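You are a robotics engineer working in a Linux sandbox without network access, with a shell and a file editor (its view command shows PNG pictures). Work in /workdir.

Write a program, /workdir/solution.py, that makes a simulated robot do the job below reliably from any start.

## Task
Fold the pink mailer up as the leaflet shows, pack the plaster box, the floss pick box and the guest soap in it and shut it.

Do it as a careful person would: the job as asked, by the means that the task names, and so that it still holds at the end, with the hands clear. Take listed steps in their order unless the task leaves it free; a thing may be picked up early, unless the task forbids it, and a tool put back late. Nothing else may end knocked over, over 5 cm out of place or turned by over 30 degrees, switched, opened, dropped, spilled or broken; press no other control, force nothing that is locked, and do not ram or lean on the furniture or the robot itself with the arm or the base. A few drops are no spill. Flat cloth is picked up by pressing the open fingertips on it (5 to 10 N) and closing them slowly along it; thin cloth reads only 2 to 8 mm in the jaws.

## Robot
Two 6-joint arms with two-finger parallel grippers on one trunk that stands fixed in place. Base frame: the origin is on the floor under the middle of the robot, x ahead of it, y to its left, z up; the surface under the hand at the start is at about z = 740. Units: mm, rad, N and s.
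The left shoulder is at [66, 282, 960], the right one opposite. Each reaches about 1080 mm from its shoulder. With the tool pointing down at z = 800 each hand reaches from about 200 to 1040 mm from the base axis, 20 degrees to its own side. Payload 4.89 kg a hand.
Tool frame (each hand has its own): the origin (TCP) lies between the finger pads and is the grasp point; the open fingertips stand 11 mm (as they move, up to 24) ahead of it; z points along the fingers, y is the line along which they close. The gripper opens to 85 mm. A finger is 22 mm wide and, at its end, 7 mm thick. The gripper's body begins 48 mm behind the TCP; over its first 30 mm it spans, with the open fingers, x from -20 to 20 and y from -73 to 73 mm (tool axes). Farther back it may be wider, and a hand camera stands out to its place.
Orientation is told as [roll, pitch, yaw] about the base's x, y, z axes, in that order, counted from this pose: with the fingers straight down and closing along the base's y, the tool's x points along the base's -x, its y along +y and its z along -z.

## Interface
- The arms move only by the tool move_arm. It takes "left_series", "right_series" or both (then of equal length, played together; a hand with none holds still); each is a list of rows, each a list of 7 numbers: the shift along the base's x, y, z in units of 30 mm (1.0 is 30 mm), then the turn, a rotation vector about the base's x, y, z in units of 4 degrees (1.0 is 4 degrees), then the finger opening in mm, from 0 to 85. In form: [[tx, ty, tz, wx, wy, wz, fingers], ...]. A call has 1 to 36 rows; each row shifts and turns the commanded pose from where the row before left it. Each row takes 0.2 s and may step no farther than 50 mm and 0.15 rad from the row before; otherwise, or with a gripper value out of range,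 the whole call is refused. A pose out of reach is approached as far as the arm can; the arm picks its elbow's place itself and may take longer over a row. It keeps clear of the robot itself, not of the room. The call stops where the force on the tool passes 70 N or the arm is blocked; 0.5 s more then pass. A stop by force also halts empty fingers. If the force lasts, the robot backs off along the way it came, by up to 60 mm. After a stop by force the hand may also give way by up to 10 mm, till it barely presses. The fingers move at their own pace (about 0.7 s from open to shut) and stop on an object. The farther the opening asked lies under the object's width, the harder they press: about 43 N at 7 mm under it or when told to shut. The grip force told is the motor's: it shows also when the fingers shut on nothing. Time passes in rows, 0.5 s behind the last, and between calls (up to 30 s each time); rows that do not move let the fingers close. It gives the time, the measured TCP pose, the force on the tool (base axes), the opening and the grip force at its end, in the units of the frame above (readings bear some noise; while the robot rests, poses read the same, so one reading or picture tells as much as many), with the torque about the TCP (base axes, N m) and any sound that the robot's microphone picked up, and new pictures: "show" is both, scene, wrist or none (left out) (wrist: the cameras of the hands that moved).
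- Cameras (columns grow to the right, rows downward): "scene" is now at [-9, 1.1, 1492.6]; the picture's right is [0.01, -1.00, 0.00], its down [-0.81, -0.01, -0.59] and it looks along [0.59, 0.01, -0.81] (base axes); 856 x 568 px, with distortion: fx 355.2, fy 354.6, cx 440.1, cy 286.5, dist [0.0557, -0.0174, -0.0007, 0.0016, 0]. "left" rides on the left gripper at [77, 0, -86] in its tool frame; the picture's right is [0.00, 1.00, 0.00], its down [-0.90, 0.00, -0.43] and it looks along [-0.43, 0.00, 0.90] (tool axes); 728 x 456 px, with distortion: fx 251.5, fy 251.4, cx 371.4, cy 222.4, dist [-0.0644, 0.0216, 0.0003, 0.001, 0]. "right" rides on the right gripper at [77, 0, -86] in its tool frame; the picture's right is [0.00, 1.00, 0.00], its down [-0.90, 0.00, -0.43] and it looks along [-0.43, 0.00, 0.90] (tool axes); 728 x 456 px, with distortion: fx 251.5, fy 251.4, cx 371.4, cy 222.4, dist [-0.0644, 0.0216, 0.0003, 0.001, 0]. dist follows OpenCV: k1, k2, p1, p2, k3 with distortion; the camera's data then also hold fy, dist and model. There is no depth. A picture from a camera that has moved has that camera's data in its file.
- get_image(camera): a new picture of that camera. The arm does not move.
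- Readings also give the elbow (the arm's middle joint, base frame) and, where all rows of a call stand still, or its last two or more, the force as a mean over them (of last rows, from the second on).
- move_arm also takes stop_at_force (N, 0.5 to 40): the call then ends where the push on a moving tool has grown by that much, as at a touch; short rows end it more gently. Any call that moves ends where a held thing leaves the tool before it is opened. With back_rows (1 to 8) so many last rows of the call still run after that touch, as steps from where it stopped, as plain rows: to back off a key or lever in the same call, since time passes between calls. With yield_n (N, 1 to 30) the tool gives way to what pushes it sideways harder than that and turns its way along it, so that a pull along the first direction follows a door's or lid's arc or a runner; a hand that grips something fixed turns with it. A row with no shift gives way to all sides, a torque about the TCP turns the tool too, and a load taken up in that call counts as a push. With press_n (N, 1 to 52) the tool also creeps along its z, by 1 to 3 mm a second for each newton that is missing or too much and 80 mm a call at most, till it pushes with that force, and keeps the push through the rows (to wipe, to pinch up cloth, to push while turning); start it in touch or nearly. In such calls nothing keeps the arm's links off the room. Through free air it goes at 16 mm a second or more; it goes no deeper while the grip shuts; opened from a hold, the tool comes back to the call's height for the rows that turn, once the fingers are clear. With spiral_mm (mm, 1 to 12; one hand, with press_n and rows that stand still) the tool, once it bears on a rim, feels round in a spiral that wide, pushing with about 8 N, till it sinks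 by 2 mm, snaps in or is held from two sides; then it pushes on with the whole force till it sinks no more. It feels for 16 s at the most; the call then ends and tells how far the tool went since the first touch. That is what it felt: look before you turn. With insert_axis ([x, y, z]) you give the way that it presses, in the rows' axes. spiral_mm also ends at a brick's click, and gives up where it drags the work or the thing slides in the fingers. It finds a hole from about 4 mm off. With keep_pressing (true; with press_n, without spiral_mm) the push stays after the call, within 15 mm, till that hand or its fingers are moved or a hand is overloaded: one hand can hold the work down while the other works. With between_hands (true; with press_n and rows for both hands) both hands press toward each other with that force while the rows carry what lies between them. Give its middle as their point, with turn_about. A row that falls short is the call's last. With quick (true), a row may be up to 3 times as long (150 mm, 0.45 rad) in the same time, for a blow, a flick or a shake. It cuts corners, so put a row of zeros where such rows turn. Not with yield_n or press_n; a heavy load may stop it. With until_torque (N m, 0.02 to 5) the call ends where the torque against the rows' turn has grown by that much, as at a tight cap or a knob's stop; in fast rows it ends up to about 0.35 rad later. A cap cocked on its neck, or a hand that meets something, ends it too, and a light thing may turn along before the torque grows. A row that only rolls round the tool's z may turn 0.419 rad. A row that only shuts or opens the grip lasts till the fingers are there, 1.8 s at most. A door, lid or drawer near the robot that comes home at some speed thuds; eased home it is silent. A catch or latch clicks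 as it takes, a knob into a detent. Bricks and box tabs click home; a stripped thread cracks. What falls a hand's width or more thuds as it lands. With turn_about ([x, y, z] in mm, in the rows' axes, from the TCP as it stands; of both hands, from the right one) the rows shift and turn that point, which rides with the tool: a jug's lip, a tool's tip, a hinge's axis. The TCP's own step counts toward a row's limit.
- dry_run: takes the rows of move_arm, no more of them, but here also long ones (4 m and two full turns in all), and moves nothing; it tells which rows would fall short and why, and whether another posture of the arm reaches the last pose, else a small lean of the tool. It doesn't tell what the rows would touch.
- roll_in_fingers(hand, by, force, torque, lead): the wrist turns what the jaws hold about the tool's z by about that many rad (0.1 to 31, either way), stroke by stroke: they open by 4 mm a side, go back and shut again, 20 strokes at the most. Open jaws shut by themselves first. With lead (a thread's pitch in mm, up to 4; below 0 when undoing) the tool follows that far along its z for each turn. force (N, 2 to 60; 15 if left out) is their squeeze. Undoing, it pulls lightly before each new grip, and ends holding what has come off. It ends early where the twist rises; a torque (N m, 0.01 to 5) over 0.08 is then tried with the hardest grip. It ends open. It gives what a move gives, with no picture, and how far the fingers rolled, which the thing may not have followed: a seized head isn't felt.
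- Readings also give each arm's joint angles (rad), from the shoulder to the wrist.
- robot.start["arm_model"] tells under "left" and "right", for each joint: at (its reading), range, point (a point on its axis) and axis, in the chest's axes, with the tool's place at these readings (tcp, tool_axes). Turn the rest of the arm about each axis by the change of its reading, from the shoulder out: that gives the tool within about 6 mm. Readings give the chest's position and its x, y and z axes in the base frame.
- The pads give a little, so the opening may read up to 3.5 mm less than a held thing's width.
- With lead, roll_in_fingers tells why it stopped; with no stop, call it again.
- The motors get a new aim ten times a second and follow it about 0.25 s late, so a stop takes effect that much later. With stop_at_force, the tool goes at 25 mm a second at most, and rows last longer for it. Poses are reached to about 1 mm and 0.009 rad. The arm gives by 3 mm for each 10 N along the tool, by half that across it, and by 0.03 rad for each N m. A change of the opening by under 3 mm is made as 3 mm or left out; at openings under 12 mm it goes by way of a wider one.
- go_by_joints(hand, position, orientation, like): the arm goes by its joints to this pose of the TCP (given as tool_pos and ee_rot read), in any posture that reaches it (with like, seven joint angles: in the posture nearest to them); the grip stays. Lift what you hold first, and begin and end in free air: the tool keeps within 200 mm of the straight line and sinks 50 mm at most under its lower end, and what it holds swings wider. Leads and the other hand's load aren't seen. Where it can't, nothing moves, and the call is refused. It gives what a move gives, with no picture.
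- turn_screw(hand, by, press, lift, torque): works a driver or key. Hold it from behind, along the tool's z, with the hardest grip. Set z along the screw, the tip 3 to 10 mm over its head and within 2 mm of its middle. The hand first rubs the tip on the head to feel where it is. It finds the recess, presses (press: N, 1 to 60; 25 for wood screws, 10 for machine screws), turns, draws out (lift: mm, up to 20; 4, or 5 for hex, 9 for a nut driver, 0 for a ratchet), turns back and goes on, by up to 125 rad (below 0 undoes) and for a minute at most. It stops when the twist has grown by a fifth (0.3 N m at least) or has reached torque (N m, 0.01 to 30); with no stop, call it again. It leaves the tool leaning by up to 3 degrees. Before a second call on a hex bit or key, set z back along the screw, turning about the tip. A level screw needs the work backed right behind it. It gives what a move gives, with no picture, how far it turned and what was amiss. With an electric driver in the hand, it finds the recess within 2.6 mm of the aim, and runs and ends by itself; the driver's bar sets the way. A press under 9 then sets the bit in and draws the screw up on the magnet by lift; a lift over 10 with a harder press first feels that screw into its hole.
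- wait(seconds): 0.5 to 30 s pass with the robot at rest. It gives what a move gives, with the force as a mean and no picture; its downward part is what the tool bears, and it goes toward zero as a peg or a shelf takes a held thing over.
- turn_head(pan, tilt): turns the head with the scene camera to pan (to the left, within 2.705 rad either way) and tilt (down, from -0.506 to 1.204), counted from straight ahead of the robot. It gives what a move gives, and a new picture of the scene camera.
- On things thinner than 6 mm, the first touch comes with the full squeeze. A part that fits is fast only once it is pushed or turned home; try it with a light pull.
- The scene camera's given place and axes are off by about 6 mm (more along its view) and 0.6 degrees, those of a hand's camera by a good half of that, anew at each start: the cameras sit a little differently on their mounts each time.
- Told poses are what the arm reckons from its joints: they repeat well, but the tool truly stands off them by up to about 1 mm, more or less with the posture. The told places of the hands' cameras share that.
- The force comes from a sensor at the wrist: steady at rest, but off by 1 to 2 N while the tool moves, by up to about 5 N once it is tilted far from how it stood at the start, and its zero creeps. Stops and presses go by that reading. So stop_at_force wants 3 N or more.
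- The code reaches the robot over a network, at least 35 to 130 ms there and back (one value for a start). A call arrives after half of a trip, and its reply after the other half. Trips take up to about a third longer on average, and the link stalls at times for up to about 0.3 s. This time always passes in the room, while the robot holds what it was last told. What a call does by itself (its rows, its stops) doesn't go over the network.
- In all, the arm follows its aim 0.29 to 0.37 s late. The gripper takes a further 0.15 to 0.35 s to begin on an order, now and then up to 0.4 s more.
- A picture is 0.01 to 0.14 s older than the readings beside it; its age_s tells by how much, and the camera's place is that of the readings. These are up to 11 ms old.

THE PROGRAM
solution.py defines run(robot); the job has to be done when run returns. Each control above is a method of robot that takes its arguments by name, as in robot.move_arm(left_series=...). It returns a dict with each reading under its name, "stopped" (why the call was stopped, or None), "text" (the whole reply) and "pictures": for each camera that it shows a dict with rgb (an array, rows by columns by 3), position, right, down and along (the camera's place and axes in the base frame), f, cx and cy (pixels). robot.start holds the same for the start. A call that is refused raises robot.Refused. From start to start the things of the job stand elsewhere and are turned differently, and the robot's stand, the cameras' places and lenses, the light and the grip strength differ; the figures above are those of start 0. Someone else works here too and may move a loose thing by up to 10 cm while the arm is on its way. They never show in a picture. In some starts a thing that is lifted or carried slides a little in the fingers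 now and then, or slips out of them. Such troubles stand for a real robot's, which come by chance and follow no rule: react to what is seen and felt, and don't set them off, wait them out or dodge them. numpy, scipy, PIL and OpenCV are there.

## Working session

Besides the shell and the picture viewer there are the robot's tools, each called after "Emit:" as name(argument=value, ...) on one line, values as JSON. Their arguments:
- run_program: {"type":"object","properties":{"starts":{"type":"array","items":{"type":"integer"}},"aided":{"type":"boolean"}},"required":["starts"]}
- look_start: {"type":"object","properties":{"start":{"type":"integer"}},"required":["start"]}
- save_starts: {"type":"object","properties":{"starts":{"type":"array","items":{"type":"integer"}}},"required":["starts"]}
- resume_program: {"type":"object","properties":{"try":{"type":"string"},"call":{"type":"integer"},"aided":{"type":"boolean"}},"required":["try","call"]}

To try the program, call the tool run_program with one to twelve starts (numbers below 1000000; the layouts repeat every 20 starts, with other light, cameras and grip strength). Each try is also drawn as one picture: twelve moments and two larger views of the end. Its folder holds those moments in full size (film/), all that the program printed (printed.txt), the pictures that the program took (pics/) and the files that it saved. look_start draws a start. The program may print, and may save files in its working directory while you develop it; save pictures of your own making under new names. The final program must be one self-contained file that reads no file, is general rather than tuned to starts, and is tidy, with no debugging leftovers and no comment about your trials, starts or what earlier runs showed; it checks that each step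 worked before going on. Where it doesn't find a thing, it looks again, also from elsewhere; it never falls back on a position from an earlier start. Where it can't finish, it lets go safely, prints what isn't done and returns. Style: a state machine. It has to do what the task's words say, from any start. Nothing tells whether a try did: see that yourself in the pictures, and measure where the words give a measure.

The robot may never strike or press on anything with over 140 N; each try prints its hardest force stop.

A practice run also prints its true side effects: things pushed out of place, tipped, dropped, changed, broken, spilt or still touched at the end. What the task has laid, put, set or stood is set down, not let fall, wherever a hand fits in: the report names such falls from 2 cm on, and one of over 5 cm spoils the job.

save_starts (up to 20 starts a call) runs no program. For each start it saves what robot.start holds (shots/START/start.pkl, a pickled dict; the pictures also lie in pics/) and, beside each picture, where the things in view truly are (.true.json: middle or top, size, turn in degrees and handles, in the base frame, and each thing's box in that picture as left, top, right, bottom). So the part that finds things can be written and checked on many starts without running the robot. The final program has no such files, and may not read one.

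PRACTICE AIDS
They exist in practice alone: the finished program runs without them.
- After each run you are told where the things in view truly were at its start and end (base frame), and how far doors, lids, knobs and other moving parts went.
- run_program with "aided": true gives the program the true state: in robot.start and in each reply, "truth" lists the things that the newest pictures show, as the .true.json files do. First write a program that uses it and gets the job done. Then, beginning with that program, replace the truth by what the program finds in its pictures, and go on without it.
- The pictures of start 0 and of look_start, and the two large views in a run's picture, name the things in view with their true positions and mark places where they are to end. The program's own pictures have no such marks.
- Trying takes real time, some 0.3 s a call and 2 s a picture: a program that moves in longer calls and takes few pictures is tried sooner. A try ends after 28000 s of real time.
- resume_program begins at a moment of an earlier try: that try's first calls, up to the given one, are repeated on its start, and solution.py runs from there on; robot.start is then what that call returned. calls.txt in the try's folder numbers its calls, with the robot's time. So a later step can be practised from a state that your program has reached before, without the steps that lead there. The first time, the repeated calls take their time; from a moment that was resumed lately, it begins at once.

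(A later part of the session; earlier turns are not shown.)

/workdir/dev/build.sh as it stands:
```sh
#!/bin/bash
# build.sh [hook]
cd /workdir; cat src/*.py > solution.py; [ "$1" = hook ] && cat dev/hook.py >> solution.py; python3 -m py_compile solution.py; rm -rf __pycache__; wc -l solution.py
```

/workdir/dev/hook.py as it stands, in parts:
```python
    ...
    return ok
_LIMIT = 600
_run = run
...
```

```bash
cd /workdir && sed -i "s/arms.call('wait', seconds=2)\n                break//" src/h_job.py && python3 dev/fake2.py 13 && python3 dev/fake2.py 16 v | grep -E "wing|shut|flap" | cut -c1-130 | tail -24; sed -i 's/_LIMIT = 600/_LIMIT = 900/' dev/hook.py; dev/build.sh hook
```

```text
The mailer is folded, packed and shut.
13 calls 155 time 385
lift the flap                l f............... [338. -35.   0.]
lift the flap                l ...... [303. -35.  61.]
lift the flap                l ....... [346. -35. 120.]
fold the flap                l ................ [ 20. 220. 170.]
fold the flap                l ... [-18. 103.  84.]
fold the flap                r ................fffff..........BB [ -20. -200.  153.]
fold the flap                r ........... [ 10. -30. 160.]
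fold the right wing          r .........ff......BBBBfBB [  45. -215.  230.]
fold the right wing          r BB........ [ 59. -43. 122.]
fold the left wing           r ........................B [  45. -215.  230.]
fold the left wing           r BBB [ -18. -103.   84.]
fold the left wing           l . [-18. 103.  84.]
fold the left wing           l ............ [-18. 103. 120.]
fold the left wing           l ...................ff......BBBBfBB [-30. 220. 150.]
fold the left wing           l BB........ [ 59.  43. 122.]
shut the lid                 l ..................f.fffffffBBBB.BB.. [ 45. 215. 230.]
shut the lid                 l . [-20.  15.  96.]
shut the lid                 l fff.................. [-20.  15.  96.]
shut the lid                 l .......... [-78.  15.  59.]
shut the lid                 l ........... [-60. 200. 190.]
shut the lid                 r f [ -18. -103.   84.]
shut the lid                 r ............ [ -18. -103.  120.]
shut the lid                 r .. [ -30. -220.  150.]
The mailer is folded, packed and shut.
1570 solution.py
```

Emit:
run_program(starts=[30,31,33,35,36,37,38,42,43,45,48,500])

```text
start 30: the program ran to its end; ended at 477 s after 285 calls; force stops 0; side effects: none; picture: runs/023_start30/film.png
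truly, at the start (base frame, mm): pink mailer middle [408.0, 208.0, 741.0], turned -107.0 degrees; plaster box middle [594.0, -202.0, 752.0], turned 77.0 degrees; pink mailer inside top [411.0, 207.0, 743.0], turned -107.0 degrees; floss pick box middle [513.0, -188.0, 752.0], turned 80.0 degrees; guest soap middle [431.0, -174.0, 753.0], turned 83.0 degrees; mailer leaflet middle [868.0, 263.0, 873.0], turned -78.0 degrees; order tray middle [513.0, -188.0, 746.0], turned 80.0 degrees; pink mailer left lid wing middle [631.0, 260.0, 741.0], turned to 0.0 degrees (shut 90.0, open 0.0); pink mailer left back ear middle [538.0, 296.0, 741.0], turned to 0.0 degrees (shut 90.0, open 0.0); grey tub middle [518.0, -475.0, 760.0], turned -90.0 degrees; pink mailer lid middle [597.0, 149.0, 741.0], turned to -0.0 degrees (shut 90.0, open 0.0); pink mailer left inner wall middle [473.0, 418.0, 741.0], turned to 0.0 degrees (shut 90.0, open 0.0); pink mailer left wall top middle [461.0, 379.0, 741.0], turned to 0.0 degrees (shut 90.0, open 0.0); pink mailer tuck flap middle [687.0, 121.0, 741.0], turned to -0.0 degrees (shut 90.0, open 0.0); pink mailer left outer wall middle [448.0, 339.0, 741.0], turned to 0.0 degrees (shut 90.0, open 0.0); pink mailer back wall middle [503.0, 178.0, 741.0], turned to -0.0 degrees (shut 90.0, open 0.0)
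truly, at the end (base frame, mm): pink mailer left wall top middle [454.0, 322.0, 818.0], turned to 93.4 degrees (shut 90.0, open 0.0); pink mailer right wall top middle [460.0, 132.0, 818.0], turned to 93.3 degrees (shut 90.0, open 0.0); pink mailer left outer wall middle [454.0, 325.0, 780.0], turned to 89.7 degrees (shut 90.0, open 0.0); pink mailer right outer wall middle [460.0, 128.0, 780.0], turned to 89.7 degrees (shut 90.0, open 0.0); pink mailer left lid wing middle [456.0, 313.0, 787.0], turned to 90.8 degrees (shut 90.0, open 0.0); pink mailer left inner wall middle [454.0, 318.0, 780.0], turned to 86.0 degrees (shut 90.0, open 0.0); pink mailer right lid wing middle [461.0, 142.0, 788.0], turned to 95.2 degrees (shut 90.0, open 0.0); pink mailer right inner wall middle [459.0, 135.0, 780.0], turned to 86.2 degrees (shut 90.0, open 0.0); pink mailer lid middle [457.0, 227.0, 816.0], turned to 91.0 degrees (shut 90.0, open 0.0); order tray middle [513.0, -188.0, 746.0], turned 80.0 degrees; pink mailer back wall middle [518.0, 229.0, 780.0], turned to 91.0 degrees (shut 90.0, open 0.0); pink mailer tuck flap middle [398.0, 225.0, 779.0], turned to 88.7 degrees (shut 90.0, open 0.0); pink mailer front wall middle [395.0, 225.0, 780.0], turned to 89.3 degrees (shut 90.0, open 0.0); mailer leaflet middle [868.0, 263.0, 873.0], turned -78.0 degrees
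truly, parts that move: pink mailer left lid wing turns from 90 (shut) to 0 (open) degrees: 0 at the start, -1.4 to 172 on the way, 90.8 at the end; pink mailer left back ear turns from 90 (shut) to 0 (open) degrees: 0 at the start, -44.7 to 156.7 on the way, 89.6 at the end; pink mailer lid turns from 90 (shut) to 0 (open) degrees: -0 at the start, -1.7 to 91.1 on the way, 91 at the end; pink mailer left inner wall turns from 90 (shut) to 0 (open) degrees: 0 at the start, 0 to 121.9 on the way, 86 at the end; pink mailer left wall top turns from 90 (shut) to 0 (open) degrees: 0 at the start, 0 to 94.8 on the way, 93.4 at the end; pink mailer tuck flap turns from 90 (shut) to 0 (open) degrees: -0 at the start, -0 to 130.8 on the way, 88.7 at the end; pink mailer left outer wall turns from 90 (shut) to 0 (open) degrees: 0 at the start, 0 to 90.4 on the way, 89.7 at the end; pink mailer back wall turns from 90 (shut) to 0 (open) degrees: -0 at the start, -0 to 152.5 on the way, 91 at the end
The mailer is folded, packed and shut.

start 31: the program ran to its end; ended at 253 s after 146 calls; force stops 0; side effects: none; picture: runs/023_start31/film.png
truly, at the start (base frame, mm): pink mailer middle [388.0, 195.0, 741.0], turned -109.0 degrees; plaster box middle [365.0, -170.0, 752.0], turned -123.0 degrees; pink mailer inside top [392.0, 194.0, 743.0], turned -109.0 degrees; floss pick box middle [437.0, -211.0, 752.0], turned -120.0 degrees; guest soap middle [509.0, -253.0, 753.0], turned -117.0 degrees; pink mailer left lid wing middle [613.0, 239.0, 741.0], turned to 0.0 degrees (shut 90.0, open 0.0); pink mailer lid middle [575.0, 129.0, 741.0], turned to -0.0 degrees (shut 90.0, open 0.0); pink mailer left back ear middle [521.0, 278.0, 741.0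], turned to 0.0 degrees (shut 90.0, open 0.0); pink mailer back wall middle [482.0, 162.0, 741.0], turned to -0.0 degrees (shut 90.0, open 0.0); pink mailer tuck flap middle [664.0, 98.0, 741.0], turned to -0.0 degrees (shut 90.0, open 0.0); pink mailer left outer wall middle [433.0, 324.0, 741.0], turned to 0.0 degrees (shut 90.0, open 0.0); pink mailer right lid wing middle [536.0, 20.0, 741.0], turned to 0.0 degrees (shut 90.0, open 0.0); pink mailer left wall top middle [447.0, 364.0, 741.0], turned to 0.0 degrees (shut 90.0, open 0.0); pink mailer right back ear middle [440.0, 47.0, 741.0], turned to 0.0 degrees (shut 90.0, open 0.0); pink mailer left inner wall middle [461.0, 403.0, 741.0], turned to 0.0 degrees (shut 90.0, open 0.0); mailer leaflet middle [852.0, 108.0, 873.0], turned -105.0 degrees
truly, at the end (base frame, mm): pink mailer middle [484.0, 245.0, 741.0], turned -88.0 degrees; plaster box middle [365.0, -170.0, 752.0], turned -123.0 degrees; pink mailer inside top [488.0, 245.0, 743.0], turned -88.0 degrees; floss pick box middle [437.0, -211.0, 752.0], turned -120.0 degrees; guest soap middle [509.0, -253.0, 753.0], turned -117.0 degrees; pink mailer right lid wing middle [567.0, 132.0, 877.0], turned to 0.0 degrees (shut 90.0, open 0.0); pink mailer right inner wall middle [491.0, 25.0, 742.0], turned to 0.0 degrees (shut 90.0, open 0.0); pink mailer right wall top middle [490.0, 66.0, 742.0], turned to 0.9 degrees (shut 90.0, open 0.0); pink mailer right front ear middle [419.0, 121.0, 778.0], turned to -10.3 degrees (shut 90.0, open 0.0); pink mailer right outer wall middle [489.0, 108.0, 742.0], turned to 0.0 degrees (shut 90.0, open 0.0); pink mailer right back ear middle [564.0, 126.0, 777.0], turned to -19.9 degrees (shut 90.0, open 0.0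); pink mailer left lid wing middle [560.0, 363.0, 877.0], turned to 0.0 degrees (shut 90.0, open 0.0); pink mailer lid middle [563.0, 248.0, 877.0], turned to 0.6 degrees (shut 90.0, open 0.0); pink mailer left wall top middle [480.0, 393.0, 804.0], turned to 34.6 degrees (shut 90.0, open 0.0); pink mailer front wall middle [420.0, 243.0, 780.0], turned to 85.4 degrees (shut 90.0, open 0.0); pink mailer left inner wall middle [481.0, 359.0, 824.0], turned to 69.6 degrees (shut 90.0, open 0.0)
truly, parts that move: pink mailer left lid wing turns from 90 (shut) to 0 (open) degrees: 0 at the start, 0 to 0 on the way, 0 at the end; pink mailer lid turns from 90 (shut) to 0 (open) degrees: -0 at the start, -0.4 to 10.8 on the way, 0.6 at the end; pink mailer left back ear turns from 90 (shut) to 0 (open) degrees: 0 at the start, -44.5 to 153.7 on the way, 80.7 at the end; pink mailer back wall turns from 90 (shut) to 0 (open) degrees: -0 at the start, -0 to 152.4 on the way, 82.4 at the end; pink mailer tuck flap turns from 90 (shut) to 0 (open) degrees: -0 at the start, -0 to 57.7 on the way, 26.8 at the end; pink mailer left outer wall turns from 90 (shut) to 0 (open) degrees: 0 at the start, 0 to 90.3 on the way, 90.3 at the end; pink mailer right lid wing turns from 90 (shut) to 0 (open) degrees: 0 at the start, 0 to 0 on the way, 0 at the end; pink mailer left wall top turns from 90 (shut) to 0 (open) degrees: 0 at the start, -1.1 to 63.1 on the way, 34.6 at the end
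Stopped: the left wall stands half raised. Not done: roll the left wall, lock the left wall, fold the right back ear in, fold the right front ear in, lift the right lining, roll the right wall, lock the right wall, pick the plaster box, pack the plaster box, pick the floss pick box, pack the floss pick box, pick the guest soap, pack the guest soap, fold the flap, fold the right wing, fold the left wing, shut the lid.

start 33: the program ran to its end; ended at 465 s after 280 calls; force stops 0; side effects: none; picture: runs/023_start33/film.png
truly, at the start (base frame, mm): pink mailer middle [404.0, 240.0, 741.0], turned -121.0 degrees; plaster box middle [514.0, -75.0, 752.0], turned 176.0 degrees; pink mailer inside top [408.0, 238.0, 743.0], turned -121.0 degrees; floss pick box middle [513.0, -158.0, 752.0], turned 179.0 degrees; guest soap middle [511.0, -241.0, 753.0], turned -178.0 degrees; order tray middle [513.0, -158.0, 746.0], turned 179.0 degrees; pink mailer left back ear middle [552.0, 294.0, 741.0], turned to 0.0 degrees (shut 90.0, open 0.0); pink mailer left outer wall middle [475.0, 357.0, 741.0], turned to 0.0 degrees (shut 90.0, open 0.0); pink mailer back wall middle [490.0, 188.0, 741.0], turned to -0.0 degrees (shut 90.0, open 0.0); pink mailer left lid wing middle [634.0, 236.0, 741.0], turned to 0.0 degrees (shut 90.0, open 0.0); pink mailer left wall top middle [497.0, 393.0, 741.0], turned to 0.0 degrees (shut 90.0, open 0.0); pink mailer lid middle [574.0, 137.0, 741.0], turned to -0.0 degrees (shut 90.0, open 0.0); pink mailer right lid wing middle [514.0, 38.0, 741.0], turned to 0.0 degrees (shut 90.0, open 0.0); pink mailer left inner wall middle [519.0, 428.0, 741.0], turned to 0.0 degrees (shut 90.0, open 0.0); pink mailer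 left front ear middle [384.0, 396.0, 741.0], turned to -0.0 degrees (shut 90.0, open 0.0); pink mailer front wall middle [319.0, 292.0, 741.0], turned to 0.0 degrees (shut 90.0, open 0.0)
truly, at the end (base frame, mm): pink mailer left wall top middle [494.0, 398.0, 818.0], turned to 92.8 degrees (shut 90.0, open 0.0); pink mailer right wall top middle [494.0, 207.0, 818.0], turned to 93.0 degrees (shut 90.0, open 0.0); pink mailer left outer wall middle [494.0, 401.0, 780.0], turned to 89.7 degrees (shut 90.0, open 0.0); pink mailer right outer wall middle [494.0, 204.0, 780.0], turned to 89.7 degrees (shut 90.0, open 0.0); pink mailer left lid wing middle [495.0, 389.0, 787.0], turned to 90.8 degrees (shut 90.0, open 0.0); pink mailer right lid wing middle [496.0, 216.0, 787.0], turned to 90.2 degrees (shut 90.0, open 0.0); pink mailer left inner wall middle [494.0, 394.0, 780.0], turned to 86.6 degrees (shut 90.0, open 0.0); pink mailer right inner wall middle [494.0, 211.0, 780.0], turned to 86.4 degrees (shut 90.0, open 0.0); pink mailer lid middle [494.0, 303.0, 816.0], turned to 91.2 degrees (shut 90.0, open 0.0); pink mailer back wall middle [555.0, 303.0, 780.0], turned to 91.0 degrees (shut 90.0, open 0.0); pink mailer tuck flap middle [435.0, 302.0, 779.0], turned to 88.5 degrees (shut 90.0, open 0.0); pink mailer front wall middle [432.0, 302.0, 780.0], turned to 89.3 degrees (shut 90.0, open 0.0); order tray middle [513.0, -158.0, 746.0], turned 179.0 degrees; mailer leaflet middle [885.0, 275.0, 873.0], turned -87.0 degrees
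truly, parts that move: pink mailer left back ear turns from 90 (shut) to 0 (open) degrees: 0 at the start, -46.5 to 154.3 on the way, 89.6 at the end; pink mailer left outer wall turns from 90 (shut) to 0 (open) degrees: 0 at the start, 0 to 90.4 on the way, 89.7 at the end; pink mailer back wall turns from 90 (shut) to 0 (open) degrees: -0 at the start, -0 to 153 on the way, 91 at the end; pink mailer left lid wing turns from 90 (shut) to 0 (open) degrees: 0 at the start, -1.4 to 172 on the way, 90.8 at the end; pink mailer left wall top turns from 90 (shut) to 0 (open) degrees: 0 at the start, -0.9 to 94.8 on the way, 92.8 at the end; pink mailer lid turns from 90 (shut) to 0 (open) degrees: -0 at the start, -1.3 to 91.2 on the way, 91.2 at the end; pink mailer right lid wing turns from 90 (shut) to 0 (open) degrees: 0 at the start, 0 to 172 on the way, 90.2 at the end; pink mailer left inner wall turns from 90 (shut) to 0 (open) degrees: 0 at the start, 0 to 121.9 on the way, 86.6 at the end
The mailer is folded, packed and shut.

start 35: the program ran to its end; ended at 451 s after 264 calls; force stops 0; side effects: none; picture: runs/023_start35/film.png
truly, at the start (base frame, mm): pink mailer middle [453.0, 141.0, 741.0], turned -55.0 degrees; plaster box middle [366.0, -138.0, 752.0], turned -121.0 degrees; pink mailer inside top [456.0, 143.0, 743.0], turned -55.0 degrees; floss pick box middle [440.0, -177.0, 752.0], turned -118.0 degrees; guest soap middle [513.0, -215.0, 753.0], turned -115.0 degrees; pink mailer back wall middle [535.0, 198.0, 741.0], turned to -0.0 degrees (shut 90.0, open 0.0); pink mailer lid middle [616.0, 255.0, 741.0], turned to 0.0 degrees (shut 90.0, open 0.0); pink mailer left back ear middle [464.0, 298.0, 741.0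], turned to 0.0 degrees (shut 90.0, open 0.0); order tray middle [440.0, -177.0, 746.0], turned -118.0 degrees; pink mailer right back ear middle [604.0, 97.0, 741.0], turned to 0.0 degrees (shut 90.0, open 0.0); grey tub middle [568.0, -475.0, 760.0], turned -90.0 degrees; pink mailer left lid wing middle [549.0, 350.0, 741.0], turned to 0.0 degrees (shut 90.0, open 0.0); pink mailer left outer wall middle [375.0, 253.0, 741.0], turned to 0.0 degrees (shut 90.0, open 0.0); pink mailer right lid wing middle [682.0, 160.0, 741.0], turned to 0.0 degrees (shut 90.0, open 0.0); pink mailer right outer wall middle [532.0, 29.0, 741.0], turned to -0.0 degrees (shut 90.0, open 0.0); pink mailer front wall middle [371.0, 84.0, 741.0], turned to 0.0 degrees (shut 90.0, open 0.0)
truly, at the end (base frame, mm): pink mailer right wall top middle [465.0, 147.0, 818.0], turned to 93.1 degrees (shut 90.0, open 0.0); pink mailer left wall top middle [462.0, 337.0, 819.0], turned to 89.5 degrees (shut 90.0, open 0.0); pink mailer right outer wall middle [465.0, 144.0, 780.0], turned to 89.7 degrees (shut 90.0, open 0.0); pink mailer left outer wall middle [462.0, 341.0, 780.0], turned to 89.7 degrees (shut 90.0, open 0.0); pink mailer right lid wing middle [466.0, 155.0, 788.0], turned to 90.6 degrees (shut 90.0, open 0.0); pink mailer left lid wing middle [463.0, 329.0, 788.0], turned to 89.9 degrees (shut 90.0, open 0.0); pink mailer right inner wall middle [465.0, 151.0, 780.0], turned to 86.4 degrees (shut 90.0, open 0.0); pink mailer left inner wall middle [462.0, 333.0, 781.0], turned to 90.0 degrees (shut 90.0, open 0.0); pink mailer lid middle [464.0, 242.0, 817.0], turned to 90.6 degrees (shut 90.0, open 0.0); order tray middle [440.0, -177.0, 746.0], turned -118.0 degrees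; pink mailer back wall middle [524.0, 243.0, 780.0], turned to 91.0 degrees (shut 90.0, open 0.0); pink mailer tuck flap middle [404.0, 241.0, 780.0], turned to 89.0 degrees (shut 90.0, open 0.0); pink mailer front wall middle [401.0, 241.0, 780.0], turned to 89.3 degrees (shut 90.0, open 0.0)
truly, parts that move: pink mailer back wall turns from 90 (shut) to 0 (open) degrees: -0 at the start, -0 to 150.8 on the way, 91 at the end; pink mailer lid turns from 90 (shut) to 0 (open) degrees: 0 at the start, -1.6 to 90.7 on the way, 90.6 at the end; pink mailer left back ear turns from 90 (shut) to 0 (open) degrees: 0 at the start, -38.2 to 154.8 on the way, 89.6 at the end; pink mailer right back ear turns from 90 (shut) to 0 (open) degrees: 0 at the start, -38.2 to 159.4 on the way, 90 at the end; pink mailer left lid wing turns from 90 (shut) to 0 (open) degrees: 0 at the start, -1.4 to 172 on the way, 89.9 at the end; pink mailer left outer wall turns from 90 (shut) to 0 (open) degrees: 0 at the start, 0 to 90.3 on the way, 89.7 at the end; pink mailer right lid wing turns from 90 (shut) to 0 (open) degrees: 0 at the start, 0 to 172 on the way, 90.6 at the end; pink mailer right outer wall turns from 90 (shut) to 0 (open) degrees: -0 at the start, -0 to 90.4 on the way, 89.7 at the end
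The mailer is folded, packed and shut.

start 36: the program ran to its end; ended at 507 s after 300 calls; force stops 0; side effects: none; picture: runs/023_start36/film.png
truly, at the start (base frame, mm): pink mailer middle [432.0, 201.0, 741.0], turned -104.0 degrees; plaster box middle [565.0, -166.0, 752.0], turned 109.0 degrees; pink mailer inside top [435.0, 200.0, 743.0], turned -104.0 degrees; floss pick box middle [488.0, -196.0, 752.0], turned 112.0 degrees; guest soap middle [410.0, -226.0, 753.0], turned 115.0 degrees; pink mailer left lid wing middle [652.0, 266.0, 741.0], turned to 0.0 degrees (shut 90.0, open 0.0); pink mailer lid middle [624.0, 154.0, 741.0], turned to 0.0 degrees (shut 90.0, open 0.0); pink mailer tuck flap middle [716.0, 131.0, 741.0], turned to -0.0 degrees (shut 90.0, open 0.0); pink mailer back wall middle [529.0, 177.0, 741.0], turned to -0.0 degrees (shut 90.0, open 0.0); pink mailer left back ear middle [557.0, 297.0, 741.0], turned to 0.0 degrees (shut 90.0, open 0.0); pink mailer right lid wing middle [597.0, 41.0, 741.0], turned to 0.0 degrees (shut 90.0, open 0.0); order tray middle [488.0, -196.0, 746.0], turned 112.0 degrees; pink mailer right back ear middle [498.0, 58.0, 741.0], turned to 0.0 degrees (shut 90.0, open 0.0); mailer leaflet middle [916.0, 309.0, 873.0], turned -77.0 degrees; pink mailer left outer wall middle [464.0, 334.0, 741.0], turned to 0.0 degrees (shut 90.0, open 0.0); pink mailer left wall top middle [474.0, 375.0, 741.0], turned to 0.0 degrees (shut 90.0, open 0.0)
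truly, at the end (base frame, mm): pink mailer right wall top middle [483.0, 143.0, 818.0], turned to 92.9 degrees (shut 90.0, open 0.0); pink mailer left wall top middle [502.0, 332.0, 818.0], turned to 91.0 degrees (shut 90.0, open 0.0); pink mailer right outer wall middle [483.0, 140.0, 780.0], turned to 89.7 degrees (shut 90.0, open 0.0); pink mailer left outer wall middle [503.0, 336.0, 780.0], turned to 89.7 degrees (shut 90.0, open 0.0); pink mailer right lid wing middle [486.0, 151.0, 787.0], turned to 90.9 degrees (shut 90.0, open 0.0); pink mailer left lid wing middle [503.0, 324.0, 787.0], turned to 90.6 degrees (shut 90.0, open 0.0); pink mailer right inner wall middle [484.0, 147.0, 780.0], turned to 86.6 degrees (shut 90.0, open 0.0); pink mailer left inner wall middle [502.0, 329.0, 780.0], turned to 88.5 degrees (shut 90.0, open 0.0); pink mailer lid middle [493.0, 238.0, 816.0], turned to 91.1 degrees (shut 90.0, open 0.0); order tray middle [488.0, -196.0, 746.0], turned 112.0 degrees; pink mailer back wall middle [553.0, 231.0, 780.0], turned to 91.0 degrees (shut 90.0, open 0.0); pink mailer tuck flap middle [434.0, 244.0, 779.0], turned to 88.6 degrees (shut 90.0, open 0.0); pink mailer front wall middle [431.0, 244.0, 780.0], turned to 89.3 degrees (shut 90.0, open 0.0); mailer leaflet middle [916.0, 309.0, 873.0], turned -77.0 degrees
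truly, parts that move: pink mailer left lid wing turns from 90 (shut) to 0 (open) degrees: 0 at the start, -1.4 to 172 on the way, 90.6 at the end; pink mailer lid turns from 90 (shut) to 0 (open) degrees: 0 at the start, -1.2 to 91.1 on the way, 91.1 at the end; pink mailer tuck flap turns from 90 (shut) to 0 (open) degrees: -0 at the start, -0 to 127.3 on the way, 88.6 at the end; pink mailer back wall turns from 90 (shut) to 0 (open) degrees: -0 at the start, -0 to 151.2 on the way, 91 at the end; pink mailer left back ear turns from 90 (shut) to 0 (open) degrees: 0 at the start, -39.8 to 155.6 on the way, 89.5 at the end; pink mailer right lid wing turns from 90 (shut) to 0 (open) degrees: 0 at the start, 0 to 172 on the way, 90.9 at the end; pink mailer right back ear turns from 90 (shut) to 0 (open) degrees: 0 at the start, -39.8 to 160.3 on the way, 90 at the end; pink mailer left outer wall turns from 90 (shut) to 0 (open) degrees: 0 at the start, 0 to 90.4 on the way, 89.7 at the end
The mailer is folded, packed and shut.

start 37: the program ran to its end; ended at 465 s after 274 calls; force stops 0; side effects: none; picture: runs/023_start37/film.png
truly, at the start (base frame, mm): pink mailer middle [455.0, 136.0, 741.0], turned -93.0 degrees; plaster box middle [517.0, -246.0, 752.0], turned -118.0 degrees; pink mailer inside top [459.0, 136.0, 743.0], turned -93.0 degrees; floss pick box middle [593.0, -280.0, 752.0], turned -115.0 degrees; guest soap middle [668.0, -315.0, 753.0], turned -112.0 degrees; pink mailer back wall middle [555.0, 131.0, 741.0], turned to -0.0 degrees (shut 90.0, open 0.0); pink mailer left back ear middle [560.0, 254.0, 741.0], turned to 0.0 degrees (shut 90.0, open 0.0); pink mailer lid middle [654.0, 126.0, 741.0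], turned to 0.0 degrees (shut 90.0, open 0.0); pink mailer left lid wing middle [659.0, 242.0, 741.0], turned to 0.0 degrees (shut 90.0, open 0.0); pink mailer left outer wall middle [462.0, 273.0, 741.0], turned to 0.0 degrees (shut 90.0, open 0.0); pink mailer right back ear middle [548.0, 9.0, 741.0], turned to 0.0 degrees (shut 90.0, open 0.0); pink mailer right lid wing middle [648.0, 11.0, 741.0], turned to 0.0 degrees (shut 90.0, open 0.0); pink mailer tuck flap middle [748.0, 122.0, 741.0], turned to -0.0 degrees (shut 90.0, open 0.0); pink mailer left wall top middle [464.0, 315.0, 741.0], turned to 0.0 degrees (shut 90.0, open 0.0); pink mailer right outer wall middle [449.0, -1.0, 741.0], turned to -0.0 degrees (shut 90.0, open 0.0); pink mailer left inner wall middle [466.0, 356.0, 741.0], turned to 0.0 degrees (shut 90.0, open 0.0)
truly, at the end (base frame, mm): pink mailer left wall top middle [528.0, 324.0, 818.0], turned to 93.1 degrees (shut 90.0, open 0.0); pink mailer right wall top middle [513.0, 134.0, 818.0], turned to 93.3 degrees (shut 90.0, open 0.0); pink mailer left outer wall middle [528.0, 327.0, 780.0], turned to 89.7 degrees (shut 90.0, open 0.0); pink mailer right outer wall middle [513.0, 131.0, 780.0], turned to 89.7 degrees (shut 90.0, open 0.0); pink mailer left lid wing middle [529.0, 316.0, 787.0], turned to 89.7 degrees (shut 90.0, open 0.0); pink mailer right lid wing middle [515.0, 142.0, 787.0], turned to 90.5 degrees (shut 90.0, open 0.0); pink mailer left inner wall middle [527.0, 320.0, 780.0], turned to 86.4 degrees (shut 90.0, open 0.0); pink mailer right inner wall middle [513.0, 138.0, 780.0], turned to 86.1 degrees (shut 90.0, open 0.0); pink mailer lid middle [520.0, 229.0, 816.0], turned to 91.1 degrees (shut 90.0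, open 0.0); pink mailer back wall middle [581.0, 224.0, 780.0], turned to 91.0 degrees (shut 90.0, open 0.0); pink mailer tuck flap middle [461.0, 233.0, 779.0], turned to 88.5 degrees (shut 90.0, open 0.0); pink mailer front wall middle [458.0, 234.0, 780.0], turned to 89.4 degrees (shut 90.0, open 0.0); order tray middle [593.0, -280.0, 746.0], turned -115.0 degrees
truly, parts that move: pink mailer back wall turns from 90 (shut) to 0 (open) degrees: -0 at the start, -0 to 152.1 on the way, 91 at the end; pink mailer left back ear turns from 90 (shut) to 0 (open) degrees: 0 at the start, -43.4 to 154.4 on the way, 89.6 at the end; pink mailer lid turns from 90 (shut) to 0 (open) degrees: 0 at the start, -2.1 to 91.2 on the way, 91.1 at the end; pink mailer left lid wing turns from 90 (shut) to 0 (open) degrees: 0 at the start, -1.4 to 172 on the way, 89.7 at the end; pink mailer left outer wall turns from 90 (shut) to 0 (open) degrees: 0 at the start, 0 to 90.3 on the way, 89.7 at the end; pink mailer right back ear turns from 90 (shut) to 0 (open) degrees: 0 at the start, -43.4 to 161 on the way, 90 at the end; pink mailer right lid wing turns from 90 (shut) to 0 (open) degrees: 0 at the start, 0 to 172 on the way, 90.5 at the end; pink mailer tuck flap turns from 90 (shut) to 0 (open) degrees: -0 at the start, -0 to 130.4 on the way, 88.5 at the end
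The mailer is folded, packed and shut.

start 38: the program ran to its end; ended at 482 s after 263 calls; force stops 0; side effects: none; picture: runs/023_start38/film.png
truly, at the start (base frame, mm): pink mailer middle [551.0, 194.0, 741.0], turned -74.0 degrees; plaster box middle [570.0, -156.0, 752.0], turned 104.0 degrees; pink mailer inside top [555.0, 195.0, 743.0], turned -74.0 degrees; floss pick box middle [491.0, -181.0, 752.0], turned 107.0 degrees; guest soap middle [412.0, -205.0, 753.0], turned 110.0 degrees; pink mailer left lid wing middle [709.0, 361.0, 741.0], turned to 0.0 degrees (shut 90.0, open 0.0); pink mailer left back ear middle [611.0, 339.0, 741.0], turned to 0.0 degrees (shut 90.0, open 0.0); pink mailer lid middle [742.0, 249.0, 741.0], turned to 0.0 degrees (shut 90.0, open 0.0); pink mailer back wall middle [647.0, 222.0, 741.0], turned to -0.0 degrees (shut 90.0, open 0.0); pink mailer left outer wall middle [513.0, 326.0, 741.0], turned to 0.0 degrees (shut 90.0, open 0.0); pink mailer tuck flap middle [833.0, 276.0, 741.0], turned to -0.0 degrees (shut 90.0, open 0.0); pink mailer left wall top middle [501.0, 366.0, 741.0], turned to 0.0 degrees (shut 90.0, open 0.0); pink mailer left inner wall middle [490.0, 405.0, 741.0], turned to 0.0 degrees (shut 90.0, open 0.0); order tray middle [491.0, -181.0, 746.0], turned 107.0 degrees; pink mailer right lid wing middle [774.0, 138.0, 741.0], turned to 0.0 degrees (shut 90.0, open 0.0); pink mailer right back ear middle [680.0, 104.0, 741.0], turned to 0.0 degrees (shut 90.0, open 0.0)
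truly, at the end (base frame, mm): pink mailer right wall top middle [537.0, 149.0, 818.0], turned to 93.6 degrees (shut 90.0, open 0.0); pink mailer left wall top middle [532.0, 339.0, 818.0], turned to 93.0 degrees (shut 90.0, open 0.0); pink mailer right outer wall middle [537.0, 146.0, 780.0], turned to 89.7 degrees (shut 90.0, open 0.0); pink mailer left outer wall middle [532.0, 343.0, 780.0], turned to 89.7 degrees (shut 90.0, open 0.0); pink mailer right lid wing middle [538.0, 158.0, 787.0], turned to 90.5 degrees (shut 90.0, open 0.0); pink mailer left lid wing middle [534.0, 328.0, 787.0], turned to 95.9 degrees (shut 90.0, open 0.0); pink mailer left inner wall middle [532.0, 336.0, 780.0], turned to 86.5 degrees (shut 90.0, open 0.0); pink mailer right inner wall middle [537.0, 153.0, 780.0], turned to 85.9 degrees (shut 90.0, open 0.0); pink mailer lid middle [535.0, 244.0, 816.0], turned to 91.2 degrees (shut 90.0, open 0.0); pink mailer back wall middle [595.0, 246.0, 780.0], turned to 91.0 degrees (shut 90.0, open 0.0); order tray middle [491.0, -181.0, 746.0], turned 107.0 degrees; pink mailer tuck flap middle [475.0, 243.0, 779.0], turned to 88.5 degrees (shut 90.0, open 0.0); pink mailer front wall middle [472.0, 243.0, 780.0], turned to 89.3 degrees (shut 90.0, open 0.0)
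truly, parts that move: pink mailer left lid wing turns from 90 (shut) to 0 (open) degrees: 0 at the start, -1.4 to 168.1 on the way, 95.9 at the end; pink mailer left back ear turns from 90 (shut) to 0 (open) degrees: 0 at the start, -44.3 to 156.7 on the way, 89.6 at the end; pink mailer lid turns from 90 (shut) to 0 (open) degrees: 0 at the start, -1.9 to 91.2 on the way, 91.2 at the end; pink mailer back wall turns from 90 (shut) to 0 (open) degrees: -0 at the start, -0 to 152.4 on the way, 91 at the end; pink mailer left outer wall turns from 90 (shut) to 0 (open) degrees: 0 at the start, 0 to 90.4 on the way, 89.7 at the end; pink mailer tuck flap turns from 90 (shut) to 0 (open) degrees: -0 at the start, -0 to 128.1 on the way, 88.5 at the end; pink mailer left wall top turns from 90 (shut) to 0 (open) degrees: 0 at the start, 0 to 94.8 on the way, 93 at the end; pink mailer left inner wall turns from 90 (shut) to 0 (open) degrees: 0 at the start, 0 to 121.3 on the way, 86.5 at the end
The mailer is folded, packed and shut.

start 42: the program ran to its end; ended at 447 s after 251 calls; force stops 0; side effects: none; picture: runs/023_start42/film.png
truly, at the start (base frame, mm): pink mailer middle [477.0, 353.0, 741.0], turned -103.0 degrees; plaster box middle [499.0, -156.0, 752.0], turned -63.0 degrees; pink mailer inside top [481.0, 352.0, 743.0], turned -103.0 degrees; floss pick box middle [571.0, -114.0, 752.0], turned -60.0 degrees; guest soap middle [643.0, -73.0, 753.0], turned -57.0 degrees; order tray middle [571.0, -114.0, 746.0], turned -60.0 degrees; pink mailer left outer wall middle [508.0, 486.0, 741.0], turned to 0.0 degrees (shut 90.0, open 0.0); pink mailer left back ear middle [601.0, 450.0, 741.0], turned to 0.0 degrees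 (shut 90.0, open 0.0); pink mailer left wall top middle [518.0, 527.0, 741.0], turned to 0.0 degrees (shut 90.0, open 0.0); pink mailer back wall middle [575.0, 330.0, 741.0], turned to -0.0 degrees (shut 90.0, open 0.0); pink mailer left front ear middle [409.0, 494.0, 741.0], turned to -0.0 degrees (shut 90.0, open 0.0); pink mailer left inner wall middle [527.0, 567.0, 741.0], turned to 0.0 degrees (shut 90.0, open 0.0); pink mailer right inner wall middle [427.0, 138.0, 741.0], turned to 0.0 degrees (shut 90.0, open 0.0); pink mailer front wall middle [380.0, 375.0, 741.0], turned to 0.0 degrees (shut 90.0, open 0.0); pink mailer left lid wing middle [697.0, 421.0, 741.0], turned to 0.0 degrees (shut 90.0, open 0.0); pink mailer right wall top middle [437.0, 178.0, 741.0], turned to 0.0 degrees (shut 90.0, open 0.0)
truly, at the end (base frame, mm): pink mailer right wall top middle [467.0, 161.0, 818.0], turned to 93.3 degrees (shut 90.0, open 0.0); pink mailer left wall top middle [475.0, 351.0, 818.0], turned to 93.6 degrees (shut 90.0, open 0.0); pink mailer right outer wall middle [467.0, 157.0, 780.0], turned to 89.7 degrees (shut 90.0, open 0.0); pink mailer left outer wall middle [475.0, 354.0, 780.0], turned to 89.7 degrees (shut 90.0, open 0.0); pink mailer right lid wing middle [469.0, 169.0, 787.0], turned to 90.8 degrees (shut 90.0, open 0.0); pink mailer left lid wing middle [476.0, 342.0, 787.0], turned to 91.2 degrees (shut 90.0, open 0.0); pink mailer right inner wall middle [467.0, 165.0, 780.0], turned to 86.1 degrees (shut 90.0, open 0.0); pink mailer left inner wall middle [475.0, 347.0, 780.0], turned to 85.9 degrees (shut 90.0, open 0.0); order tray middle [571.0, -114.0, 746.0], turned -60.0 degrees; pink mailer lid middle [471.0, 256.0, 816.0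], turned to 91.2 degrees (shut 90.0, open 0.0); pink mailer back wall middle [532.0, 253.0, 780.0], turned to 91.0 degrees (shut 90.0, open 0.0); pink mailer tuck flap middle [412.0, 258.0, 779.0], turned to 88.5 degrees (shut 90.0, open 0.0); pink mailer front wall middle [409.0, 258.0, 780.0], turned to 89.3 degrees (shut 90.0, open 0.0)
truly, parts that move: pink mailer left outer wall turns from 90 (shut) to 0 (open) degrees: 0 at the start, 0 to 90.4 on the way, 89.7 at the end; pink mailer left back ear turns from 90 (shut) to 0 (open) degrees: 0 at the start, -46.6 to 157.6 on the way, 89.6 at the end; pink mailer left wall top turns from 90 (shut) to 0 (open) degrees: 0 at the start, 0 to 94.8 on the way, 93.6 at the end; pink mailer back wall turns from 90 (shut) to 0 (open) degrees: -0 at the start, -0 to 152.9 on the way, 91 at the end; pink mailer left front ear turns from 90 (shut) to 0 (open) degrees: -0 at the start, -27.8 to 162.6 on the way, 89.6 at the end; pink mailer left inner wall turns from 90 (shut) to 0 (open) degrees: 0 at the start, 0 to 121.5 on the way, 85.9 at the end; pink mailer right inner wall turns from 90 (shut) to 0 (open) degrees: 0 at the start, 0 to 120.4 on the way, 86.1 at the end; pink mailer front wall turns from 90 (shut) to 0 (open) degrees: 0 at the start, 0 to 148.5 on the way, 89.3 at the end
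The mailer is folded, packed and shut.

start 43: the program ran to its end; ended at 495 s after 286 calls; force stops 0; side effects: none; picture: runs/023_start43/film.png
truly, at the start (base frame, mm): pink mailer middle [503.0, 253.0, 741.0], turned -137.0 degrees; plaster box middle [618.0, -148.0, 752.0], turned 124.0 degrees; pink mailer inside top [505.0, 250.0, 743.0], turned -137.0 degrees; floss pick box middle [552.0, -198.0, 752.0], turned 127.0 degrees; guest soap middle [485.0, -248.0, 753.0], turned 130.0 degrees; pink mailer left outer wall middle [602.0, 347.0, 741.0], turned to 0.0 degrees (shut 90.0, open 0.0); pink mailer left back ear middle [660.0, 265.0, 741.0], turned to 0.0 degrees (shut 90.0, open 0.0); pink mailer left wall top middle [633.0, 375.0, 741.0], turned to 0.0 degrees (shut 90.0, open 0.0); pink mailer left inner wall middle [663.0, 404.0, 741.0], turned to 0.0 degrees (shut 90.0, open 0.0); pink mailer back wall middle [571.0, 180.0, 741.0], turned to -0.0 degrees (shut 90.0, open 0.0); pink mailer left front ear middle [524.0, 409.0, 741.0], turned to -0.0 degrees (shut 90.0, open 0.0); pink mailer front wall middle [434.0, 325.0, 741.0], turned to 0.0 degrees (shut 90.0, open 0.0); pink mailer left lid wing middle [723.0, 188.0, 741.0], turned to 0.0 degrees (shut 90.0, open 0.0); order tray middle [552.0, -198.0, 746.0], turned 127.0 degrees; pink mailer lid middle [639.0, 108.0, 741.0], turned to 0.0 degrees (shut 90.0, open 0.0); pink mailer right back ear middle [481.0, 97.0, 741.0], turned to 0.0 degrees (shut 90.0, open 0.0)
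truly, at the end (base frame, mm): pink mailer right wall top middle [492.0, 143.0, 818.0], turned to 93.3 degrees (shut 90.0, open 0.0); pink mailer left wall top middle [507.0, 333.0, 819.0], turned to 83.2 degrees (shut 90.0, open 0.0); pink mailer right outer wall middle [491.0, 140.0, 780.0], turned to 89.7 degrees (shut 90.0, open 0.0); pink mailer left outer wall middle [507.0, 336.0, 780.0], turned to 89.7 degrees (shut 90.0, open 0.0); pink mailer right lid wing middle [494.0, 151.0, 787.0], turned to 90.4 degrees (shut 90.0, open 0.0); pink mailer left lid wing middle [508.0, 324.0, 787.0], turned to 90.4 degrees (shut 90.0, open 0.0); pink mailer left inner wall middle [506.0, 329.0, 781.0], turned to 96.2 degrees (shut 90.0, open 0.0); pink mailer right inner wall middle [492.0, 147.0, 780.0], turned to 86.2 degrees (shut 90.0, open 0.0); pink mailer lid middle [499.0, 238.0, 816.0], turned to 91.2 degrees (shut 90.0, open 0.0); pink mailer back wall middle [560.0, 233.0, 780.0], turned to 91.0 degrees (shut 90.0, open 0.0); order tray middle [552.0, -198.0, 746.0], turned 127.0 degrees; pink mailer tuck flap middle [440.0, 243.0, 779.0], turned to 88.5 degrees (shut 90.0, open 0.0); pink mailer front wall middle [437.0, 243.0, 780.0], turned to 89.3 degrees (shut 90.0, open 0.0)
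truly, parts that move: pink mailer left outer wall turns from 90 (shut) to 0 (open) degrees: 0 at the start, 0 to 90.3 on the way, 89.7 at the end; pink mailer left back ear turns from 90 (shut) to 0 (open) degrees: 0 at the start, -39 to 154.3 on the way, 89.6 at the end; pink mailer left wall top turns from 90 (shut) to 0 (open) degrees: 0 at the start, -1 to 84.3 on the way, 83.2 at the end; pink mailer left inner wall turns from 90 (shut) to 0 (open) degrees: 0 at the start, 0 to 120.8 on the way, 96.2 at the end; pink mailer back wall turns from 90 (shut) to 0 (open) degrees: -0 at the start, -0 to 151 on the way, 91 at the end; pink mailer left front ear turns from 90 (shut) to 0 (open) degrees: -0 at the start, -25.9 to 165.5 on the way, 89.6 at the end; pink mailer front wall turns from 90 (shut) to 0 (open) degrees: 0 at the start, 0 to 147.5 on the way, 89.3 at the end; pink mailer left lid wing turns from 90 (shut) to 0 (open) degrees: 0 at the start, -1.4 to 172 on the way, 90.4 at the end
The mailer is folded, packed and shut.

start 45: the program ran to its end; ended at 465 s after 268 calls; force stops 0; side effects: none; picture: runs/023_start45/film.png
truly, at the start (base frame, mm): pink mailer middle [415.0, 141.0, 741.0], turned -99.0 degrees; plaster box middle [349.0, -177.0, 752.0], turned 166.0 degrees; pink mailer inside top [419.0, 141.0, 743.0], turned -99.0 degrees; floss pick box middle [333.0, -258.0, 752.0], turned 169.0 degrees; guest soap middle [317.0, -340.0, 753.0], turned 172.0 degrees; pink mailer back wall middle [515.0, 126.0, 741.0], turned to -0.0 degrees (shut 90.0, open 0.0); pink mailer lid middle [612.0, 112.0, 741.0], turned to -0.0 degrees (shut 90.0, open 0.0); pink mailer right back ear middle [495.0, 5.0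, 741.0], turned to 0.0 degrees (shut 90.0, open 0.0); pink mailer right lid wing middle [594.0, -3.0, 741.0], turned to 0.0 degrees (shut 90.0, open 0.0); grey tub middle [518.0, -525.0, 760.0], turned -90.0 degrees; pink mailer left back ear middle [531.0, 248.0, 741.0], turned to 0.0 degrees (shut 90.0, open 0.0); pink mailer left lid wing middle [629.0, 226.0, 741.0], turned to 0.0 degrees (shut 90.0, open 0.0); pink mailer tuck flap middle [705.0, 98.0, 741.0], turned to -0.0 degrees (shut 90.0, open 0.0); order tray middle [333.0, -258.0, 746.0], turned 169.0 degrees; pink mailer right outer wall middle [395.0, 6.0, 741.0], turned to 0.0 degrees (shut 90.0, open 0.0); pink mailer left outer wall middle [436.0, 277.0, 741.0], turned to 0.0 degrees (shut 90.0, open 0.0)
truly, at the end (base frame, mm): pink mailer left wall top middle [495.0, 331.0, 818.0], turned to 92.7 degrees (shut 90.0, open 0.0); pink mailer right wall top middle [490.0, 140.0, 818.0], turned to 93.3 degrees (shut 90.0, open 0.0); pink mailer left outer wall middle [495.0, 334.0, 780.0], turned to 89.7 degrees (shut 90.0, open 0.0); pink mailer right outer wall middle [490.0, 137.0, 780.0], turned to 89.7 degrees (shut 90.0, open 0.0); pink mailer left lid wing middle [496.0, 322.0, 787.0], turned to 90.4 degrees (shut 90.0, open 0.0); pink mailer right lid wing middle [491.0, 149.0, 787.0], turned to 90.2 degrees (shut 90.0, open 0.0); pink mailer left inner wall middle [495.0, 327.0, 780.0], turned to 86.7 degrees (shut 90.0, open 0.0); pink mailer right inner wall middle [490.0, 144.0, 780.0], turned to 86.2 degrees (shut 90.0, open 0.0); pink mailer lid middle [493.0, 236.0, 816.0], turned to 91.2 degrees (shut 90.0, open 0.0); pink mailer back wall middle [553.0, 234.0, 780.0], turned to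 91.0 degrees (shut 90.0, open 0.0); pink mailer tuck flap middle [433.0, 237.0, 779.0], turned to 88.5 degrees (shut 90.0, open 0.0); pink mailer front wall middle [430.0, 237.0, 780.0], turned to 89.4 degrees (shut 90.0, open 0.0); order tray middle [333.0, -258.0, 746.0], turned 169.0 degrees; mailer leaflet middle [894.0, 80.0, 873.0], turned -91.0 degrees
truly, parts that move: pink mailer back wall turns from 90 (shut) to 0 (open) degrees: -0 at the start, -0 to 152.6 on the way, 91 at the end; pink mailer lid turns from 90 (shut) to 0 (open) degrees: -0 at the start, -1.6 to 91.2 on the way, 91.2 at the end; pink mailer right back ear turns from 90 (shut) to 0 (open) degrees: 0 at the start, -45 to 162.4 on the way, 90 at the end; pink mailer right lid wing turns from 90 (shut) to 0 (open) degrees: 0 at the start, 0 to 172 on the way, 90.2 at the end; pink mailer left back ear turns from 90 (shut) to 0 (open) degrees: 0 at the start, -45 to 156.5 on the way, 89.6 at the end; pink mailer left lid wing turns from 90 (shut) to 0 (open) degrees: 0 at the start, -1.4 to 172 on the way, 90.4 at the end; pink mailer tuck flap turns from 90 (shut) to 0 (open) degrees: -0 at the start, -0 to 129.5 on the way, 88.5 at the end; pink mailer right outer wall turns from 90 (shut) to 0 (open) degrees: 0 at the start, -0.1 to 90.3 on the way, 89.7 at the end
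The mailer is folded, packed and shut.

start 48: the program ran to its end; ended at 494 s after 275 calls; force stops 0; side effects: none; picture: runs/023_start48/film.png
truly, at the start (base frame, mm): pink mailer middle [501.0, 79.0, 741.0], turned -127.0 degrees; plaster box middle [631.0, -389.0, 752.0], turned 44.0 degrees; pink mailer inside top [504.0, 77.0, 743.0], turned -127.0 degrees; floss pick box middle [570.0, -332.0, 752.0], turned 47.0 degrees; guest soap middle [510.0, -276.0, 753.0], turned 50.0 degrees; order tray middle [570.0, -332.0, 746.0], turned 47.0 degrees; pink mailer back wall middle [582.0, 19.0, 741.0], turned to -0.0 degrees (shut 90.0, open 0.0); pink mailer left outer wall middle [583.0, 189.0, 741.0], turned to 0.0 degrees (shut 90.0, open 0.0); pink mailer left back ear middle [653.0, 119.0, 741.0], turned to 0.0 degrees (shut 90.0, open 0.0); pink mailer left wall top middle [607.0, 223.0, 741.0], turned to 0.0 degrees (shut 90.0, open 0.0); pink mailer front wall middle [421.0, 138.0, 741.0], turned to 0.0 degrees (shut 90.0, open 0.0); pink mailer left front ear middle [495.0, 236.0, 741.0], turned to -0.0 degrees (shut 90.0, open 0.0); pink mailer left inner wall middle [632.0, 256.0, 741.0], turned to 0.0 degrees (shut 90.0, open 0.0); pink mailer lid middle [661.0, -39.0, 741.0], turned to -0.0 degrees (shut 90.0, open 0.0); pink mailer left lid wing middle [729.0, 54.0, 741.0], turned to 0.0 degrees (shut 90.0, open 0.0); pink mailer right back ear middle [507.0, -78.0, 741.0], turned to 0.0 degrees (shut 90.0, open 0.0)
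truly, at the end (base frame, mm): pink mailer left wall top middle [509.0, 329.0, 818.0], turned to 93.0 degrees (shut 90.0, open 0.0); pink mailer right wall top middle [507.0, 139.0, 818.0], turned to 92.8 degrees (shut 90.0, open 0.0); pink mailer left outer wall middle [509.0, 332.0, 780.0], turned to 89.7 degrees (shut 90.0, open 0.0); pink mailer right outer wall middle [507.0, 135.0, 780.0], turned to 89.7 degrees (shut 90.0, open 0.0); pink mailer left lid wing middle [510.0, 320.0, 788.0], turned to 90.9 degrees (shut 90.0, open 0.0); pink mailer right lid wing middle [508.0, 147.0, 788.0], turned to 89.4 degrees (shut 90.0, open 0.0); pink mailer left inner wall middle [509.0, 325.0, 780.0], turned to 86.4 degrees (shut 90.0, open 0.0); pink mailer right inner wall middle [507.0, 143.0, 780.0], turned to 86.6 degrees (shut 90.0, open 0.0); pink mailer lid middle [508.0, 234.0, 817.0], turned to 90.8 degrees (shut 90.0, open 0.0); pink mailer back wall middle [568.0, 233.0, 780.0], turned to 91.0 degrees (shut 90.0, open 0.0); pink mailer tuck flap middle [449.0, 234.0, 780.0], turned to 88.9 degrees (shut 90.0, open 0.0); pink mailer front wall middle [446.0, 234.0, 780.0], turned to 89.3 degrees (shut 90.0, open 0.0); order tray middle [570.0, -332.0, 746.0], turned 47.0 degrees
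truly, parts that move: pink mailer back wall turns from 90 (shut) to 0 (open) degrees: -0 at the start, -0 to 152.1 on the way, 91 at the end; pink mailer left outer wall turns from 90 (shut) to 0 (open) degrees: 0 at the start, 0 to 90.4 on the way, 89.7 at the end; pink mailer left back ear turns from 90 (shut) to 0 (open) degrees: 0 at the start, -43.2 to 156.5 on the way, 89.6 at the end; pink mailer left wall top turns from 90 (shut) to 0 (open) degrees: 0 at the start, -1.1 to 94.8 on the way, 93 at the end; pink mailer front wall turns from 90 (shut) to 0 (open) degrees: 0 at the start, 0 to 148.4 on the way, 89.3 at the end; pink mailer left front ear turns from 90 (shut) to 0 (open) degrees: -0 at the start, -27.8 to 163.3 on the way, 89.6 at the end; pink mailer left inner wall turns from 90 (shut) to 0 (open) degrees: 0 at the start, 0 to 121.8 on the way, 86.4 at the end; pink mailer lid turns from 90 (shut) to 0 (open) degrees: -0 at the start, -1.3 to 90.9 on the way, 90.8 at the end
The mailer is folded, packed and shut.

start 500: the program ran to its end; ended at 451 s after 249 calls; force stops 0; side effects: none; picture: runs/023_start500/film.png
truly, at the start (base frame, mm): pink mailer middle [506.0, 311.0, 741.0], turned -90.0 degrees; plaster box middle [592.0, -132.0, 752.0], turned 140.0 degrees; pink mailer inside top [510.0, 311.0, 743.0], turned -90.0 degrees; floss pick box middle [542.0, -198.0, 752.0], turned 143.0 degrees; guest soap middle [492.0, -264.0, 753.0], turned 146.0 degrees; order tray middle [542.0, -198.0, 746.0], turned 143.0 degrees; pink mailer right outer wall middle [507.0, 174.0, 741.0], turned to -0.0 degrees (shut 90.0, open 0.0); pink mailer right wall top middle [507.0, 132.0, 741.0], turned to 0.0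 degrees (shut 90.0, open 0.0); pink mailer right back ear middle [605.0, 188.0, 741.0], turned to 0.0 degrees (shut 90.0, open 0.0); pink mailer right front ear middle [408.0, 187.0, 741.0], turned to -0.0 degrees (shut 90.0, open 0.0); pink mailer back wall middle [606.0, 311.0, 741.0], turned to -0.0 degrees (shut 90.0, open 0.0); pink mailer front wall middle [406.0, 310.0, 741.0], turned to 0.0 degrees (shut 90.0, open 0.0); pink mailer right inner wall middle [507.0, 91.0, 741.0], turned to 0.0 degrees (shut 90.0, open 0.0); pink mailer right lid wing middle [705.0, 196.0, 741.0], turned to 0.0 degrees (shut 90.0, open 0.0); grey tub middle [568.0, -475.0, 760.0], turned -90.0 degrees; pink mailer lid middle [704.0, 312.0, 741.0], turned to 0.0 degrees (shut 90.0, open 0.0)
truly, at the end (base frame, mm): pink mailer right wall top middle [480.0, 172.0, 818.0], turned to 92.8 degrees (shut 90.0, open 0.0); pink mailer left wall top middle [482.0, 362.0, 819.0], turned to 85.9 degrees (shut 90.0, open 0.0); pink mailer right outer wall middle [480.0, 168.0, 780.0], turned to 89.7 degrees (shut 90.0, open 0.0); pink mailer left outer wall middle [482.0, 365.0, 780.0], turned to 89.7 degrees (shut 90.0, open 0.0); pink mailer right lid wing middle [481.0, 180.0, 787.0], turned to 90.3 degrees (shut 90.0, open 0.0); pink mailer left lid wing middle [483.0, 353.0, 787.0], turned to 91.1 degrees (shut 90.0, open 0.0); pink mailer right inner wall middle [480.0, 176.0, 780.0], turned to 86.6 degrees (shut 90.0, open 0.0); pink mailer left inner wall middle [482.0, 358.0, 781.0], turned to 93.6 degrees (shut 90.0, open 0.0); pink mailer lid middle [481.0, 267.0, 816.0], turned to 91.2 degrees (shut 90.0, open 0.0); pink mailer back wall middle [542.0, 266.0, 780.0], turned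 to 90.9 degrees (shut 90.0, open 0.0); pink mailer tuck flap middle [422.0, 268.0, 779.0], turned to 88.4 degrees (shut 90.0, open 0.0); pink mailer front wall middle [419.0, 268.0, 780.0], turned to 89.4 degrees (shut 90.0, open 0.0); order tray middle [542.0, -198.0, 746.0], turned 143.0 degrees; mailer leaflet middle [928.0, 127.0, 873.0], turned -107.0 degrees
truly, parts that move: pink mailer right outer wall turns from 90 (shut) to 0 (open) degrees: -0 at the start, -0.1 to 90.4 on the way, 89.7 at the end; pink mailer right wall top turns from 90 (shut) to 0 (open) degrees: 0 at the start, 0 to 94.1 on the way, 92.8 at the end; pink mailer right back ear turns from 90 (shut) to 0 (open) degrees: 0 at the start, -43.7 to 160.2 on the way, 90 at the end; pink mailer right front ear turns from 90 (shut) to 0 (open) degrees: -0 at the start, -27.8 to 160.9 on the way, 90 at the end; pink mailer back wall turns from 90 (shut) to 0 (open) degrees: -0 at the start, -0 to 152.2 on the way, 90.9 at the end; pink mailer front wall turns from 90 (shut) to 0 (open) degrees: 0 at the start, 0 to 148.2 on the way, 89.4 at the end; pink mailer right inner wall turns from 90 (shut) to 0 (open) degrees: 0 at the start, 0 to 121.6 on the way, 86.6 at the end; pink mailer right lid wing turns from 90 (shut) to 0 (open) degrees: 0 at the start, 0 to 172 on the way, 90.3 at the end
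The mailer is folded, packed and shut.
```

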